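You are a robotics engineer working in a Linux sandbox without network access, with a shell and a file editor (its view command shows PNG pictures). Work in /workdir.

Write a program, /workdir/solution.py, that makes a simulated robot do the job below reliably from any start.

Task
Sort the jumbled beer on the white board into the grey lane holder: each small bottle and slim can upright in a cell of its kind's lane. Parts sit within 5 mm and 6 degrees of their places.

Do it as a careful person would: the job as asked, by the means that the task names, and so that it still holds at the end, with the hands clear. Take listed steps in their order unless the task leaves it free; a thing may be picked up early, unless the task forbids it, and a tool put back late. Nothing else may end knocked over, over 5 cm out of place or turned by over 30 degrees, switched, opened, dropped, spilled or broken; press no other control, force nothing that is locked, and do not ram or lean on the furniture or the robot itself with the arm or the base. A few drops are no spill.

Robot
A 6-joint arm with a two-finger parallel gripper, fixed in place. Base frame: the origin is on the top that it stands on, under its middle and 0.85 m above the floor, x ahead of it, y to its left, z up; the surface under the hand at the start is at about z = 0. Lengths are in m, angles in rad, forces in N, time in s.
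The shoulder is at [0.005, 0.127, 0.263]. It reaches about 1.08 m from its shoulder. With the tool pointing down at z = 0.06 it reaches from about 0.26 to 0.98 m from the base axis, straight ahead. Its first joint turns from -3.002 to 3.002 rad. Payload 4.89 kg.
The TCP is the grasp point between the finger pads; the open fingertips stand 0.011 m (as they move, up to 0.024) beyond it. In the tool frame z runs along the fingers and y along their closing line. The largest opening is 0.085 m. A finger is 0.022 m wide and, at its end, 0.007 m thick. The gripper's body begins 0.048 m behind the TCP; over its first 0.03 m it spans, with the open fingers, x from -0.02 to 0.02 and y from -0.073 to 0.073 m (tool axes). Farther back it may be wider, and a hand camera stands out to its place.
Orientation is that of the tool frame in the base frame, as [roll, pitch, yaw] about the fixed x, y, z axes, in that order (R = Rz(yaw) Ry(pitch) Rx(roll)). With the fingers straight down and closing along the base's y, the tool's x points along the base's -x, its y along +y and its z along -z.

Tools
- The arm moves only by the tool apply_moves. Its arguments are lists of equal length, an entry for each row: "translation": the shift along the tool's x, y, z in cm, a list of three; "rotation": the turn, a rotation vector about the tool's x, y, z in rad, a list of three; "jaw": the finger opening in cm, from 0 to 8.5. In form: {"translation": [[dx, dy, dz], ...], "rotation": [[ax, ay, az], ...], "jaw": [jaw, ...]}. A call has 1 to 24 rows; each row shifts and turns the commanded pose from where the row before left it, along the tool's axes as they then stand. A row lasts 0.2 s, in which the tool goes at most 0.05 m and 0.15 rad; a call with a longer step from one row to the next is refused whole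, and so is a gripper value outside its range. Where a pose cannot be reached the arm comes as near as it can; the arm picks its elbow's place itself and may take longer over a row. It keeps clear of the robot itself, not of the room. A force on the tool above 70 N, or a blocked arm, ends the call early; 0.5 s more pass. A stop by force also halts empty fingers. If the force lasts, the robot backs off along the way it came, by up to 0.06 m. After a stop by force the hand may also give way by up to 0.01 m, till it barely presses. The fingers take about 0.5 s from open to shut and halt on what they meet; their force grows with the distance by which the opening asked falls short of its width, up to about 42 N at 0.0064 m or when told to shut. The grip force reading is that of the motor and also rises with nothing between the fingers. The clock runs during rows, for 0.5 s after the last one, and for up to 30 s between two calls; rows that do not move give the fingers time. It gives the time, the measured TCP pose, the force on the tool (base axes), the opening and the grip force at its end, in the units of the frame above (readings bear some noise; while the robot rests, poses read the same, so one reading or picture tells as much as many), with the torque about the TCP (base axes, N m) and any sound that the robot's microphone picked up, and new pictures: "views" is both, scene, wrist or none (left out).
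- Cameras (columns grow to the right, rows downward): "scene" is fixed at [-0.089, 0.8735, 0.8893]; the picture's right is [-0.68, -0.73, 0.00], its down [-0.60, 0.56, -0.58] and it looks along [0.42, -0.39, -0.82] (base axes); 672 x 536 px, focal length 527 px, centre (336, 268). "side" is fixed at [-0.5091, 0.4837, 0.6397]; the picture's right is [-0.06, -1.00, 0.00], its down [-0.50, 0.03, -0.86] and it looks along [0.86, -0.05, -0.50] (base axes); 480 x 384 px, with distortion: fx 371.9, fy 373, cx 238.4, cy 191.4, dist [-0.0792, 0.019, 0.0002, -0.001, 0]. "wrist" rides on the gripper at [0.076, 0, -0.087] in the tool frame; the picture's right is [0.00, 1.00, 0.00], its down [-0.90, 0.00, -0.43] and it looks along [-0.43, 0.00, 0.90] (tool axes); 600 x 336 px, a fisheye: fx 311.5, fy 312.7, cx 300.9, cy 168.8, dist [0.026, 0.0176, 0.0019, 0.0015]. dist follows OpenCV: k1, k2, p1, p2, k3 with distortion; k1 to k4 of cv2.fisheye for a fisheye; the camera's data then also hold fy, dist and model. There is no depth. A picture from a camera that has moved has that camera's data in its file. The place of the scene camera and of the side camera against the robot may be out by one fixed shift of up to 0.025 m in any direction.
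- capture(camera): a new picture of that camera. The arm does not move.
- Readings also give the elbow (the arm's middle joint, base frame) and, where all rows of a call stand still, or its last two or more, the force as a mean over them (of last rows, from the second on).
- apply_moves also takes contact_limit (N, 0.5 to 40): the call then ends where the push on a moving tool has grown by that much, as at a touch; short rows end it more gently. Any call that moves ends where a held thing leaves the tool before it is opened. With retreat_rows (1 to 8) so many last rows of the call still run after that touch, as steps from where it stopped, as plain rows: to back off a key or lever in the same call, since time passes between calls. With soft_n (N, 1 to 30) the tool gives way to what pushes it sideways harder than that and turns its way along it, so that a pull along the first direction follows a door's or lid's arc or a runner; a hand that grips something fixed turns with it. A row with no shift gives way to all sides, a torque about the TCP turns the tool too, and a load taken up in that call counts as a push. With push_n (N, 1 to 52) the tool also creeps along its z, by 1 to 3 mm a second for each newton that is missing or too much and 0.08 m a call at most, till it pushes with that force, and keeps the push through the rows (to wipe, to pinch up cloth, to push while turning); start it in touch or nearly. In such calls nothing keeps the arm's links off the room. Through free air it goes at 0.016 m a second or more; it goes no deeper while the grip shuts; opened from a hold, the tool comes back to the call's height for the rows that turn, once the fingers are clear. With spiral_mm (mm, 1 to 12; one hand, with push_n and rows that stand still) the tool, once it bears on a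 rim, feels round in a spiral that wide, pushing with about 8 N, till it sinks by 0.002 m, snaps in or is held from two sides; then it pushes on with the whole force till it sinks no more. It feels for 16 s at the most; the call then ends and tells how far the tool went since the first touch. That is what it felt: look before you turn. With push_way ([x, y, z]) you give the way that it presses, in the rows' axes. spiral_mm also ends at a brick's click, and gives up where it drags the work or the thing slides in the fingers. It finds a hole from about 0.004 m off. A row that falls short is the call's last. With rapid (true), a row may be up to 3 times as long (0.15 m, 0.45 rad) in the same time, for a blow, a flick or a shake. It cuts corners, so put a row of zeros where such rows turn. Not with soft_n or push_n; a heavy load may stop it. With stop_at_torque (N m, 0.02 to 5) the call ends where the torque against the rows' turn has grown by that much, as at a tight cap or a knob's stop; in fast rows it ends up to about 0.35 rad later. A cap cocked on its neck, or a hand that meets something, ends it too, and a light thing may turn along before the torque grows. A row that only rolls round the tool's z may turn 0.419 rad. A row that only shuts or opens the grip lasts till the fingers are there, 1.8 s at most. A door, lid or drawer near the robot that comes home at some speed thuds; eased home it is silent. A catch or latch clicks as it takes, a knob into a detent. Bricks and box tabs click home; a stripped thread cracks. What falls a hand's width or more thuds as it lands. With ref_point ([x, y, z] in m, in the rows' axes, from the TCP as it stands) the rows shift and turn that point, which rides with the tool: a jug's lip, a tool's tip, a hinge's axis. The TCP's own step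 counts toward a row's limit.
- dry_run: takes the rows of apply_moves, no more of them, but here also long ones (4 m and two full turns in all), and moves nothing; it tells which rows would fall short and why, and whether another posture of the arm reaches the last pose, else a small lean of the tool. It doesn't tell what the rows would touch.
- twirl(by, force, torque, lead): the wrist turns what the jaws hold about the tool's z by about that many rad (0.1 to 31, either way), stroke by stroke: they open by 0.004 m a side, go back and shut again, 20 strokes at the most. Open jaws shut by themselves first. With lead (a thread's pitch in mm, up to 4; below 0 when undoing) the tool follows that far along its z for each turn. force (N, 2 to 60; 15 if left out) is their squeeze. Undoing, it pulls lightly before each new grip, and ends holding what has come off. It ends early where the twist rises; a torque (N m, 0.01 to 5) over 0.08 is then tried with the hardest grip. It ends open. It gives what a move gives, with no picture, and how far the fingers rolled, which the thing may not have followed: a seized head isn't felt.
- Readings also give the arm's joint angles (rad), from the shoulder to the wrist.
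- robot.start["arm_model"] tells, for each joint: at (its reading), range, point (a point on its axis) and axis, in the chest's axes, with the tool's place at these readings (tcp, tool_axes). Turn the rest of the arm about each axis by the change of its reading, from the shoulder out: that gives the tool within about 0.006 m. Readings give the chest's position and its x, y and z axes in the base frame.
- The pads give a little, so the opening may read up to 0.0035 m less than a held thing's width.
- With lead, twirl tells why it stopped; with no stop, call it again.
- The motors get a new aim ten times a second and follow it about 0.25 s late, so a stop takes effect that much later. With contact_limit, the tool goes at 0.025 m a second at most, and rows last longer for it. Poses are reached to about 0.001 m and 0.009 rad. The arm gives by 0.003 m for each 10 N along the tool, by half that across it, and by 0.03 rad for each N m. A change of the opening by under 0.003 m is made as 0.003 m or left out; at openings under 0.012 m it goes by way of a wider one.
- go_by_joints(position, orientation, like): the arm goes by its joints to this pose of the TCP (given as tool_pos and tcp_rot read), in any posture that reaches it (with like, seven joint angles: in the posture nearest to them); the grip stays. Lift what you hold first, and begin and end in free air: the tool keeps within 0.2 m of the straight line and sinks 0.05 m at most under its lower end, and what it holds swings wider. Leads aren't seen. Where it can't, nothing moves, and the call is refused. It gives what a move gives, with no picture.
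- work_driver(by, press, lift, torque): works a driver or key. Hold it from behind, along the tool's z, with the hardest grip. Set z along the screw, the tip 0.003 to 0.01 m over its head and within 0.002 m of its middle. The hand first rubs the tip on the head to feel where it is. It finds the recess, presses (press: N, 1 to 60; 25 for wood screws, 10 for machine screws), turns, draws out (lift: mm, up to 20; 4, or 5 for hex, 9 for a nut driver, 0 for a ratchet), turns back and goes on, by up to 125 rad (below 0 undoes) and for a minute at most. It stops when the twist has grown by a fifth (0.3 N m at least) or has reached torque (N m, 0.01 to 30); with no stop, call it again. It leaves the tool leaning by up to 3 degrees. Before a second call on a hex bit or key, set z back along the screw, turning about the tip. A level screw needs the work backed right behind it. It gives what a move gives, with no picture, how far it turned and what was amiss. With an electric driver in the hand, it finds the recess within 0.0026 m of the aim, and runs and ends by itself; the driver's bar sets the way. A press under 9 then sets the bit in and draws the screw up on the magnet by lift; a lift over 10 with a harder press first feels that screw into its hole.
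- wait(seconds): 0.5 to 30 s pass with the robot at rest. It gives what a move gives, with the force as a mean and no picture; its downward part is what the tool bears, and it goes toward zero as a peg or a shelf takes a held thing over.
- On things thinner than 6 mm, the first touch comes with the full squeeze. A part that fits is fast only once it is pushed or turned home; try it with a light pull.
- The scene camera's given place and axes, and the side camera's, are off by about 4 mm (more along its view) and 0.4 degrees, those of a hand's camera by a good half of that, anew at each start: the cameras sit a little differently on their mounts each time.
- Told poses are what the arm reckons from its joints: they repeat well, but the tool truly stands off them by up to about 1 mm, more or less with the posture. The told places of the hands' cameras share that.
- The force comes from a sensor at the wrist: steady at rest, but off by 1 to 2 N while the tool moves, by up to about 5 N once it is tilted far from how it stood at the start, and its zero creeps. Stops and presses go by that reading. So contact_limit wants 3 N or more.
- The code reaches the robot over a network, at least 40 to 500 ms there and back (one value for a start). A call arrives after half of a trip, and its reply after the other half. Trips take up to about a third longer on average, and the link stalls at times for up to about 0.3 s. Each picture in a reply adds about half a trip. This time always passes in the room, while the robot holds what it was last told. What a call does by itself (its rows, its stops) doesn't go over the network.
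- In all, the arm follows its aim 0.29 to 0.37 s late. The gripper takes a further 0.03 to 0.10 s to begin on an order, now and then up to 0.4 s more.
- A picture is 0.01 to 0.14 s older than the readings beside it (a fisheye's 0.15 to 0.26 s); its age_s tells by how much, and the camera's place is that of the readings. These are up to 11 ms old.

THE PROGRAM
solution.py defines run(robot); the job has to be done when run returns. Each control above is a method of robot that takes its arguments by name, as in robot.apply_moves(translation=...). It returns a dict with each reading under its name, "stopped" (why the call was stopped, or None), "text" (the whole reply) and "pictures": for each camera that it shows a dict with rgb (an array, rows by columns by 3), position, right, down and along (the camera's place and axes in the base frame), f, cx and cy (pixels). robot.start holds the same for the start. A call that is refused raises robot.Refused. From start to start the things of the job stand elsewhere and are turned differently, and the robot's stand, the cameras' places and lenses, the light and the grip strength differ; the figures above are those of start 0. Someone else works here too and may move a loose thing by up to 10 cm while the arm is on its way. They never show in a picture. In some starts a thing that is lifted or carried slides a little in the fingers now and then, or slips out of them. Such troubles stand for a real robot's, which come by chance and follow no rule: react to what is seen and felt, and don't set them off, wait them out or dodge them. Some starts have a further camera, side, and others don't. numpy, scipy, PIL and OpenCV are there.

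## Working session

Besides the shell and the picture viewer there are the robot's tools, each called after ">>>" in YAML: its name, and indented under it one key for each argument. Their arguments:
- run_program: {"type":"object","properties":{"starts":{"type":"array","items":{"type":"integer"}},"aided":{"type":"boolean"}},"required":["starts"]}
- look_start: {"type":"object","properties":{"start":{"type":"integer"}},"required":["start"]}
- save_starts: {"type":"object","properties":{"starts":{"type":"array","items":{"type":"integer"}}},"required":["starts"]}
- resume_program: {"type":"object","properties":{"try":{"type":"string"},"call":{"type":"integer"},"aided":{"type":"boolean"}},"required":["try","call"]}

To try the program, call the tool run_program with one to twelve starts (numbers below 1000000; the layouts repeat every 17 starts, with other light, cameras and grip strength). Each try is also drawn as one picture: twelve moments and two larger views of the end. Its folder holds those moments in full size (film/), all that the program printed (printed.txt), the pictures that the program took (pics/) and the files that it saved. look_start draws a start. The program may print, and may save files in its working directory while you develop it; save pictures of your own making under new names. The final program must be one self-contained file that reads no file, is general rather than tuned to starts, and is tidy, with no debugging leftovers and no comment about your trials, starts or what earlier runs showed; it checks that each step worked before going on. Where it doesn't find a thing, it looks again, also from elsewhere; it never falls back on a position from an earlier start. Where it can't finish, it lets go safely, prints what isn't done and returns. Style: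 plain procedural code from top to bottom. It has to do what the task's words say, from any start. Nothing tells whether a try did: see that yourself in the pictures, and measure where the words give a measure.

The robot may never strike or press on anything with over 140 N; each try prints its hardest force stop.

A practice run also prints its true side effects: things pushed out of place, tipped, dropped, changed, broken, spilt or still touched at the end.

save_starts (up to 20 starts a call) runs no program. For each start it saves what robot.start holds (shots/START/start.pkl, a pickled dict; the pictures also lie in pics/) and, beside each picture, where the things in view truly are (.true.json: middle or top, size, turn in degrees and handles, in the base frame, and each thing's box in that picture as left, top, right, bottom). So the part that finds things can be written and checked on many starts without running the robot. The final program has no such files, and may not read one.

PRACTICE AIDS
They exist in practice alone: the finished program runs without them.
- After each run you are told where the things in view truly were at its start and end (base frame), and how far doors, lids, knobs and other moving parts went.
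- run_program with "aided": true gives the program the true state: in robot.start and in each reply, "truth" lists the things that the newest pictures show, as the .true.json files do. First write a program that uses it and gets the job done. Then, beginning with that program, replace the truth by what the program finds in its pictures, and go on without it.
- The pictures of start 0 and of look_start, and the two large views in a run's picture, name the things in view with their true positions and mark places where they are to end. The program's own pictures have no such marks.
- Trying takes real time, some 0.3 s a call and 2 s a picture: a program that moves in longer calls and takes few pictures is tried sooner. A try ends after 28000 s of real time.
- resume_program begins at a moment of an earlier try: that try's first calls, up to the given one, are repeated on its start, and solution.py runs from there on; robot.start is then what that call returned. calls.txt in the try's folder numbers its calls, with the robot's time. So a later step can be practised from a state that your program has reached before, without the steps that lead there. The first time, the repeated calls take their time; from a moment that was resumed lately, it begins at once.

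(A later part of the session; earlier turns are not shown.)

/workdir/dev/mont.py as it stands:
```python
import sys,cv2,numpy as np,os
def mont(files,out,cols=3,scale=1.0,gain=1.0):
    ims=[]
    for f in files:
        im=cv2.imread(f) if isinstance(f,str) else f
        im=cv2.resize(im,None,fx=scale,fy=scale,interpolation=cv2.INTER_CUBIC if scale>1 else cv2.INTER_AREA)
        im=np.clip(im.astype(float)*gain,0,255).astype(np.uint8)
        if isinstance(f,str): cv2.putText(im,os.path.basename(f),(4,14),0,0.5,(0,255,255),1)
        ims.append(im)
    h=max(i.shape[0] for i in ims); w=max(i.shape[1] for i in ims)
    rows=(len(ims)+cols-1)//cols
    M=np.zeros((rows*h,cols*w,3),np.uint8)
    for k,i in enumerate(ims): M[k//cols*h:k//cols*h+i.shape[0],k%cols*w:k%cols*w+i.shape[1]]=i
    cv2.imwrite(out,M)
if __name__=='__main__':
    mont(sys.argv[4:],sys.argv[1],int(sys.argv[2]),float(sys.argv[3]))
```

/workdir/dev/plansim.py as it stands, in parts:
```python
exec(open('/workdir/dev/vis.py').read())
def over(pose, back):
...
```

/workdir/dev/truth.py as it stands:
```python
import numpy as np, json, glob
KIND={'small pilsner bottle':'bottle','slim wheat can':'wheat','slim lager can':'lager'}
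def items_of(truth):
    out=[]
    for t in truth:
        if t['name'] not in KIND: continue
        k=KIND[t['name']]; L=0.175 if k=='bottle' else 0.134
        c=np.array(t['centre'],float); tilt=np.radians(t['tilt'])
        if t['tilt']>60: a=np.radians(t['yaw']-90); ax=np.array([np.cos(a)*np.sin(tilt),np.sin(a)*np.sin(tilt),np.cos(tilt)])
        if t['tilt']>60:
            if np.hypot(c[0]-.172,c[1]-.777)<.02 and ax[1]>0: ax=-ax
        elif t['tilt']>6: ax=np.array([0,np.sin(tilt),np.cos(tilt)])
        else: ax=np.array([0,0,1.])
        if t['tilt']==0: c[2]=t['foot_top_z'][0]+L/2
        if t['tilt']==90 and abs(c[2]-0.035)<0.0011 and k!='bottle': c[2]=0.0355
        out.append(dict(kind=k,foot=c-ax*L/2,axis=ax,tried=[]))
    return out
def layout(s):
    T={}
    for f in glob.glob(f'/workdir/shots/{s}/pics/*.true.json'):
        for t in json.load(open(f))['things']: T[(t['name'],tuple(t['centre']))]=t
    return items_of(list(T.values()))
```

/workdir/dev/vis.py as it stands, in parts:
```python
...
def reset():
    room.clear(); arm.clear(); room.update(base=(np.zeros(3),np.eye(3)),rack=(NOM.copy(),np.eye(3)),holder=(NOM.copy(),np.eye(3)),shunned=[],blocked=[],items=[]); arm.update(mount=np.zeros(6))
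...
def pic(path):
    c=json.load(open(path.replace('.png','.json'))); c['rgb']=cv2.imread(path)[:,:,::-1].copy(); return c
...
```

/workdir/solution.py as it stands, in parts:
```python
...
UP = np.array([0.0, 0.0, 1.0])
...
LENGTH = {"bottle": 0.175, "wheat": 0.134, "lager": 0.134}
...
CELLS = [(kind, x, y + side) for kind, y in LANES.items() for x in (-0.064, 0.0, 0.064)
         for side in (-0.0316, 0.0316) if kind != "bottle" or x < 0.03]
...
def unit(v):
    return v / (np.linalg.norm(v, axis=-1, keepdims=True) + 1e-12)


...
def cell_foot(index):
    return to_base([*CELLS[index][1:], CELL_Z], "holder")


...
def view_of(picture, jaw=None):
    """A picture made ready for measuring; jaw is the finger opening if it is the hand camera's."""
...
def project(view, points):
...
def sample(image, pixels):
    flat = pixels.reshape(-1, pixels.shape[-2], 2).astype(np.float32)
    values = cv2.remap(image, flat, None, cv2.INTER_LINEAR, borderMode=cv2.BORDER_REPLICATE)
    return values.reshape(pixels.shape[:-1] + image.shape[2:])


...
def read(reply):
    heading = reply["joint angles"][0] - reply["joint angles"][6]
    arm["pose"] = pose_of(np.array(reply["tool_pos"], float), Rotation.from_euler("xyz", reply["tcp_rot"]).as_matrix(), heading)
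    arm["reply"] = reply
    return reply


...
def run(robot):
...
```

>>> run_program:
  starts: [102,103,104,105,106,107]
  aided: false

```text
start 102: the program ran to its end; ended at 1728 s after 786 calls; force stops 0; side effects: none; picture: runs/014_start102/film.png
truly, at the start (base frame, m): small pilsner bottle middle [0.436, 0.207, 0.097], turned -150.0 degrees; small pilsner bottle middle [0.346, 0.127, 0.097], turned -103.0 degrees; small pilsner bottle middle [0.422, 0.845, 0.097], turned 169.0 degrees; small pilsner bottle middle [0.354, 0.741, 0.097], turned -9.0 degrees; slim wheat can middle [0.442, 0.735, 0.076], turned -150.0 degrees; slim wheat can middle [0.259, 0.21, 0.076], turned -103.0 degrees; slim wheat can middle [0.424, 0.472, 0.035], turned 174.0 degrees; slim wheat can middle [0.174, 0.175, 0.035], turned -172.0 degrees; slim wheat can middle [0.302, 0.82, 0.035], turned 93.0 degrees; slim wheat can middle [0.436, 0.125, 0.076], turned 85.0 degrees; slim lager can middle [0.349, 0.212, 0.076], turned -150.0 degrees; slim lager can middle [0.256, 0.126, 0.076], turned -103.0 degrees; slim lager can middle [0.262, 0.738, 0.076], turned -56.0 degrees; slim lager can middle [0.436, 0.627, 0.035], turned 6.0 degrees; slim lager can middle [0.436, 0.32, 0.035], turned -9.0 degrees; slim lager can middle [0.172, 0.777, 0.035], turned 173.0 degrees
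truly, at the end (base frame, m): small pilsner bottle middle [0.198, 0.578, 0.101], turned -150.0 degrees; small pilsner bottle middle [0.261, 0.64, 0.1], turned -88.0 degrees; small pilsner bottle middle [0.198, 0.641, 0.101], turned 168.0 degrees; small pilsner bottle middle [0.261, 0.577, 0.1], turned -9.0 degrees; slim wheat can middle [0.325, 0.507, 0.08], turned -150.0 degrees; slim wheat can middle [0.261, 0.442, 0.08], turned -89.0 degrees; slim wheat can middle [0.197, 0.507, 0.08], turned 158.0 degrees; slim wheat can middle [0.325, 0.442, 0.08], turned -57.0 degrees; slim wheat can middle [0.197, 0.444, 0.08], turned 158.0 degrees; slim wheat can middle [0.26, 0.506, 0.08], turned 100.0 degrees; slim lager can middle [0.198, 0.308, 0.08], turned -172.0 degrees; slim lager can middle [0.326, 0.372, 0.08], turned -102.0 degrees; slim lager can middle [0.326, 0.309, 0.08], turned -23.0 degrees; slim lager can middle [0.262, 0.372, 0.08], turned 38.0 degrees; slim lager can middle [0.264, 0.312, 0.08], turned 97.0 degrees; slim lager can middle [0.197, 0.373, 0.08], turned -172.0 degrees
Looking again: stopped in row 11: the held thing left the tool; the commanded pose is now the measured one
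Looking again: stopped in row 10: the held thing left the tool; the commanded pose is now the measured one
Looking again: stopped in row 8: the held thing left the tool; the commanded pose is now the measured one
16 of 16 cells hold an upright item of their lane's kind.

start 103: the program ran to its end; ended at 1150 s after 532 calls; force stops 0; side effects: none; picture: runs/014_start103/film.png
truly, at the start (base frame, m): small pilsner bottle middle [0.436, 0.207, 0.097], turned -150.0 degrees; small pilsner bottle middle [0.346, 0.127, 0.097], turned -103.0 degrees; small pilsner bottle middle [0.474, 0.821, 0.097], turned 72.0 degrees; small pilsner bottle middle [0.354, 0.741, 0.097], turned -9.0 degrees; slim wheat can middle [0.442, 0.735, 0.076], turned -150.0 degrees; slim wheat can middle [0.259, 0.21, 0.076], turned -103.0 degrees; slim wheat can middle [0.424, 0.472, 0.035], turned 174.0 degrees; slim wheat can middle [0.174, 0.175, 0.035], turned -172.0 degrees; slim wheat can middle [0.302, 0.82, 0.035], turned 93.0 degrees; slim wheat can middle [0.471, 0.119, 0.076], turned -160.0 degrees; slim lager can middle [0.349, 0.212, 0.076], turned -150.0 degrees; slim lager can middle [0.256, 0.126, 0.076], turned -103.0 degrees; slim lager can middle [0.262, 0.738, 0.076], turned -56.0 degrees; slim lager can middle [0.436, 0.627, 0.035], turned 6.0 degrees; slim lager can middle [0.436, 0.32, 0.035], turned -9.0 degrees; slim lager can middle [0.172, 0.777, 0.035], turned 173.0 degrees
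truly, at the end (base frame, m): small pilsner bottle middle [0.198, 0.577, 0.101], turned -165.0 degrees; small pilsner bottle middle [0.261, 0.577, 0.1], turned -73.0 degrees; small pilsner bottle middle [0.261, 0.641, 0.1], turned 72.0 degrees; small pilsner bottle middle [0.197, 0.641, 0.101], turned -9.0 degrees; slim wheat can middle [0.326, 0.507, 0.08], turned 150.0 degrees; slim wheat can middle [0.261, 0.506, 0.08], turned 32.0 degrees; slim wheat can middle [0.197, 0.505, 0.08], turned 157.0 degrees; slim wheat can middle [0.261, 0.443, 0.08], turned -68.0 degrees; slim wheat can middle [0.198, 0.443, 0.08], turned 161.0 degrees; slim wheat can middle [0.325, 0.443, 0.08], turned -145.0 degrees; slim lager can middle [0.325, 0.371, 0.08], turned -90.0 degrees; slim lager can middle [0.197, 0.308, 0.08], turned -73.0 degrees; slim lager can middle [0.325, 0.309, 0.08], turned -56.0 degrees; slim lager can middle [0.261, 0.373, 0.08], turned 52.0 degrees; slim lager can middle [0.26, 0.309, 0.08], turned 53.0 degrees; slim lager can middle [0.197, 0.373, 0.08], turned -170.0 degrees
16 of 16 cells hold an upright item of their lane's kind.

start 104: the program ran to its end; ended at 1078 s after 530 calls; force stops 0; side effects: none; picture: runs/014_start104/film.png
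truly, at the start (base frame, m): small pilsner bottle middle [0.436, 0.207, 0.097], turned -150.0 degrees; small pilsner bottle middle [0.346, 0.127, 0.097], turned -103.0 degrees; small pilsner bottle middle [0.439, 0.82, 0.097], turned -56.0 degrees; small pilsner bottle middle [0.354, 0.741, 0.097], turned -9.0 degrees; slim wheat can middle [0.442, 0.735, 0.076], turned -150.0 degrees; slim wheat can middle [0.259, 0.21, 0.076], turned -103.0 degrees; slim wheat can middle [0.424, 0.472, 0.035], turned 174.0 degrees; slim wheat can middle [0.174, 0.175, 0.035], turned -172.0 degrees; slim wheat can middle [0.302, 0.82, 0.035], turned 93.0 degrees; slim wheat can middle [0.467, 0.116, 0.076], turned -150.0 degrees; slim lager can middle [0.349, 0.212, 0.076], turned -150.0 degrees; slim lager can middle [0.256, 0.126, 0.076], turned -103.0 degrees; slim lager can middle [0.262, 0.738, 0.076], turned -56.0 degrees; slim lager can middle [0.436, 0.627, 0.035], turned 6.0 degrees; slim lager can middle [0.436, 0.32, 0.035], turned -9.0 degrees; slim lager can middle [0.172, 0.777, 0.035], turned 173.0 degrees
truly, at the end (base frame, m): small pilsner bottle middle [0.198, 0.578, 0.101], turned -150.0 degrees; small pilsner bottle middle [0.262, 0.64, 0.1], turned -103.0 degrees; small pilsner bottle middle [0.198, 0.642, 0.101], turned -26.0 degrees; small pilsner bottle middle [0.262, 0.577, 0.1], turned -9.0 degrees; slim wheat can middle [0.326, 0.508, 0.08], turned -150.0 degrees; slim wheat can middle [0.261, 0.508, 0.08], turned 167.0 degrees; slim wheat can middle [0.197, 0.507, 0.08], turned 157.0 degrees; slim wheat can middle [0.26, 0.445, 0.08], turned 38.0 degrees; slim wheat can middle [0.197, 0.443, 0.08], turned 159.0 degrees; slim wheat can middle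 [0.325, 0.444, 0.08], turned -45.0 degrees; slim lager can middle [0.326, 0.372, 0.08], turned -90.0 degrees; slim lager can middle [0.197, 0.31, 0.08], turned -73.0 degrees; slim lager can middle [0.324, 0.31, 0.08], turned -41.0 degrees; slim lager can middle [0.197, 0.374, 0.08], turned 98.0 degrees; slim lager can middle [0.261, 0.31, 0.08], turned 53.0 degrees; slim lager can middle [0.261, 0.374, 0.08], turned -163.0 degrees
16 of 16 cells hold an upright item of their lane's kind.

start 105: the program ran to its end; ended at 1397 s after 678 calls; force stops 0; side effects: none; picture: runs/014_start105/film.png
truly, at the start (base frame, m): small pilsner bottle middle [0.547, 0.137, 0.088], turned -13.0 degrees; small pilsner bottle middle [0.335, 0.145, 0.097], turned -89.0 degrees; small pilsner bottle middle [0.417, 0.87, 0.095], turned 86.0 degrees; small pilsner bottle middle [0.354, 0.741, 0.097], turned -9.0 degrees; slim wheat can middle [0.442, 0.735, 0.076], turned -150.0 degrees; slim wheat can middle [0.259, 0.21, 0.076], turned -103.0 degrees; slim wheat can middle [0.424, 0.472, 0.035], turned 174.0 degrees; slim wheat can middle [0.174, 0.175, 0.035], turned -172.0 degrees; slim wheat can middle [0.302, 0.82, 0.035], turned 93.0 degrees; slim wheat can middle [0.436, 0.125, 0.076], turned 85.0 degrees; slim lager can middle [0.541, 0.302, 0.067], turned -172.0 degrees; slim lager can middle [0.256, 0.126, 0.076], turned -103.0 degrees; slim lager can middle [0.262, 0.738, 0.076], turned -56.0 degrees; slim lager can middle [0.436, 0.627, 0.035], turned 6.0 degrees; slim lager can middle [0.436, 0.32, 0.035], turned -9.0 degrees; slim lager can middle [0.172, 0.777, 0.035], turned 173.0 degrees
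truly, at the end (base frame, m): small pilsner bottle middle [0.262, 0.577, 0.1], turned 2.0 degrees; small pilsner bottle middle [0.198, 0.578, 0.101], turned -89.0 degrees; small pilsner bottle middle [0.261, 0.642, 0.1], turned 85.0 degrees; small pilsner bottle middle [0.198, 0.641, 0.101], turned -54.0 degrees; slim wheat can middle [0.262, 0.443, 0.08], turned 165.0 degrees; slim wheat can middle [0.325, 0.443, 0.08], turned -88.0 degrees; slim wheat can middle [0.197, 0.445, 0.08], turned 38.0 degrees; slim wheat can middle [0.325, 0.508, 0.08], turned 52.0 degrees; slim wheat can middle [0.197, 0.508, 0.08], turned 161.0 degrees; slim wheat can middle [0.26, 0.507, 0.08], turned 145.0 degrees; slim lager can middle [0.325, 0.373, 0.08], turned 143.0 degrees; slim lager can middle [0.261, 0.309, 0.08], turned 167.0 degrees; slim lager can middle [0.324, 0.31, 0.08], turned -41.0 degrees; slim lager can middle [0.197, 0.374, 0.08], turned 84.0 degrees; slim lager can middle [0.259, 0.373, 0.08], turned 54.0 degrees; slim lager can middle [0.199, 0.312, 0.08], turned -142.0 degrees
Looking again: the lager is not where it was
Looking again: a lager is not where it was
16 of 16 cells hold an upright item of their lane's kind.

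start 106: the program ran to its end; ended at 1039 s after 528 calls; force stops 0; side effects: none; picture: runs/014_start106/film.png
truly, at the start (base frame, m): small pilsner bottle middle [0.436, 0.207, 0.097], turned -150.0 degrees; small pilsner bottle middle [0.346, 0.127, 0.097], turned -103.0 degrees; small pilsner bottle middle [0.439, 0.82, 0.097], turned -56.0 degrees; small pilsner bottle middle [0.354, 0.741, 0.097], turned -9.0 degrees; slim wheat can middle [0.442, 0.735, 0.076], turned -150.0 degrees; slim wheat can middle [0.259, 0.21, 0.076], turned -103.0 degrees; slim wheat can middle [0.424, 0.472, 0.035], turned 174.0 degrees; slim wheat can middle [0.174, 0.175, 0.035], turned -172.0 degrees; slim wheat can middle [0.302, 0.82, 0.035], turned 93.0 degrees; slim wheat can middle [0.436, 0.125, 0.076], turned 85.0 degrees; slim lager can middle [0.349, 0.212, 0.076], turned -150.0 degrees; slim lager can middle [0.265, 0.128, 0.076], turned -28.0 degrees; slim lager can middle [0.262, 0.738, 0.076], turned -56.0 degrees; slim lager can middle [0.436, 0.627, 0.035], turned 6.0 degrees; slim lager can middle [0.436, 0.32, 0.035], turned -9.0 degrees; slim lager can middle [0.172, 0.777, 0.035], turned 173.0 degrees
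truly, at the end (base frame, m): small pilsner bottle middle [0.198, 0.578, 0.101], turned -150.0 degrees; small pilsner bottle middle [0.261, 0.64, 0.1], turned -87.0 degrees; small pilsner bottle middle [0.198, 0.64, 0.101], turned -26.0 degrees; small pilsner bottle middle [0.261, 0.578, 0.1], turned -9.0 degrees; slim wheat can middle [0.324, 0.508, 0.08], turned -150.0 degrees; slim wheat can middle [0.262, 0.443, 0.08], turned -118.0 degrees; slim wheat can middle [0.198, 0.507, 0.08], turned 158.0 degrees; slim wheat can middle [0.261, 0.507, 0.08], turned -37.0 degrees; slim wheat can middle [0.197, 0.443, 0.08], turned 160.0 degrees; slim wheat can middle [0.326, 0.444, 0.08], turned 100.0 degrees; slim lager can middle [0.326, 0.373, 0.08], turned -105.0 degrees; slim lager can middle [0.198, 0.31, 0.08], turned -13.0 degrees; slim lager can middle [0.325, 0.31, 0.08], turned -101.0 degrees; slim lager can middle [0.197, 0.372, 0.08], turned 97.0 degrees; slim lager can middle [0.261, 0.31, 0.08], turned 53.0 degrees; slim lager can middle [0.26, 0.374, 0.08], turned -171.0 degrees
16 of 16 cells hold an upright item of their lane's kind.

start 107: the program ran to its end; ended at 1264 s after 618 calls; force stops 0; side effects: none; picture: runs/014_start107/film.png
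truly, at the start (base frame, m): small pilsner bottle middle [0.436, 0.207, 0.097], turned -150.0 degrees; small pilsner bottle middle [0.346, 0.109, 0.097], turned 55.0 degrees; small pilsner bottle middle [0.439, 0.768, 0.097], turned 42.0 degrees; small pilsner bottle middle [0.354, 0.741, 0.097], turned -9.0 degrees; slim wheat can middle [0.544, 0.729, 0.067], turned -78.0 degrees; slim wheat can middle [0.259, 0.21, 0.076], turned -103.0 degrees; slim wheat can middle [0.424, 0.472, 0.035], turned 174.0 degrees; slim wheat can middle [0.174, 0.175, 0.035], turned -172.0 degrees; slim wheat can middle [0.302, 0.82, 0.035], turned 93.0 degrees; slim wheat can middle [0.436, 0.105, 0.076], turned -9.0 degrees; slim lager can middle [0.349, 0.212, 0.076], turned -150.0 degrees; slim lager can middle [0.256, 0.126, 0.076], turned -103.0 degrees; slim lager can middle [0.262, 0.738, 0.076], turned -56.0 degrees; slim lager can middle [0.436, 0.627, 0.035], turned 6.0 degrees; slim lager can middle [0.436, 0.32, 0.035], turned -9.0 degrees; slim lager can middle [0.172, 0.777, 0.035], turned 173.0 degrees
truly, at the end (base frame, m): small pilsner bottle middle [0.198, 0.577, 0.1], turned -163.0 degrees; small pilsner bottle middle [0.261, 0.64, 0.1], turned 55.0 degrees; small pilsner bottle middle [0.261, 0.577, 0.1], turned 41.0 degrees; small pilsner bottle middle [0.197, 0.641, 0.101], turned 7.0 degrees; slim wheat can middle [0.326, 0.442, 0.08], turned 42.0 degrees; slim wheat can middle [0.261, 0.442, 0.08], turned -58.0 degrees; slim wheat can middle [0.198, 0.506, 0.08], turned 158.0 degrees; slim wheat can middle [0.262, 0.506, 0.08], turned -37.0 degrees; slim wheat can middle [0.197, 0.444, 0.08], turned -124.0 degrees; slim wheat can middle [0.325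, 0.505, 0.08], turned 51.0 degrees; slim lager can middle [0.325, 0.372, 0.08], turned -105.0 degrees; slim lager can middle [0.197, 0.308, 0.08], turned -72.0 degrees; slim lager can middle [0.325, 0.309, 0.08], turned -41.0 degrees; slim lager can middle [0.261, 0.372, 0.08], turned 96.0 degrees; slim lager can middle [0.262, 0.31, 0.08], turned 52.0 degrees; slim lager can middle [0.196, 0.371, 0.08], turned -173.0 degrees
Looking again: stopped in row 8: the held thing left the tool; the commanded pose is now the measured one
Looking again: stopped in row 7: the held thing left the tool; the commanded pose is now the measured one
16 of 16 cells hold an upright item of their lane's kind.
```

```bash
cd /workdir && md5sum solution.py && ls runs/014_start102 runs/014_start102/film | head -40; cat > dev/lids.py <<'P'
# usage: lids.py out.png run... : the lid of each can cell, cut from the last survey's wrist pictures
exec(open('/workdir/dev/vis.py').read())
rows=[]
for name in sys.argv[2:]:
    reset()
    fs=sorted(glob.glob(f'/workdir/runs/{name}/pics/*wrist.png'),key=lambda f:int(os.path.basename(f).split('_')[0]))[-10:]
    P=[pic(f) for f in fs]; V=[]
    for c in P:
        v=view_of(c); v['rgb']=c['rgb']; V.append(v)
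    tiles=[]
    for i,(kind,x,y) in enumerate(CELLS):
        top=cell_foot(i)+LENGTH[kind]*UP
        def q(v):
            d=v['place']-top; uv=project(v,top[None])[0]
            ok=40<uv[0]<560 and 35<uv[1]<190
            return ok*unit(d)[2]/np.linalg.norm(d)
        v=max(V,key=q)
        g=top+np.stack(np.broadcast_arrays(np.linspace(.034,-.034,110)[:,None],np.linspace(.034,-.034,110)[None],0.),-1)
        im=sample(v['rgb'][:,:,::-1].copy(),project(v,g)).astype(float)
        tiles.append(np.clip(im*120/im.mean(),0,255).astype(np.uint8))
    row=np.hstack(tiles); cv2.putText(row,name[-3:],(2,14),0,.5,(0,0,255),2); rows.append(row)
cv2.imwrite(sys.argv[1],np.vstack(rows))
P
python3 dev/lids.py /tmp/lids.png 014_start10{2,3,4,5,6,7} 013_start51
```

```text
603e0ddff47b5d80b8a409fb893f4f2f  solution.py
runs/014_start102:
calls.txt
film
film.png
pics
printed.txt
solution.py

runs/014_start102/film:
00_0s.png
01_50s.png
02_127s.png
03_188s.png
04_265s.png
05_418s.png
06_580s.png
07_892s.png
08_1051s.png
09_1234s.png
10_1526s.png
11_1728s.png
```

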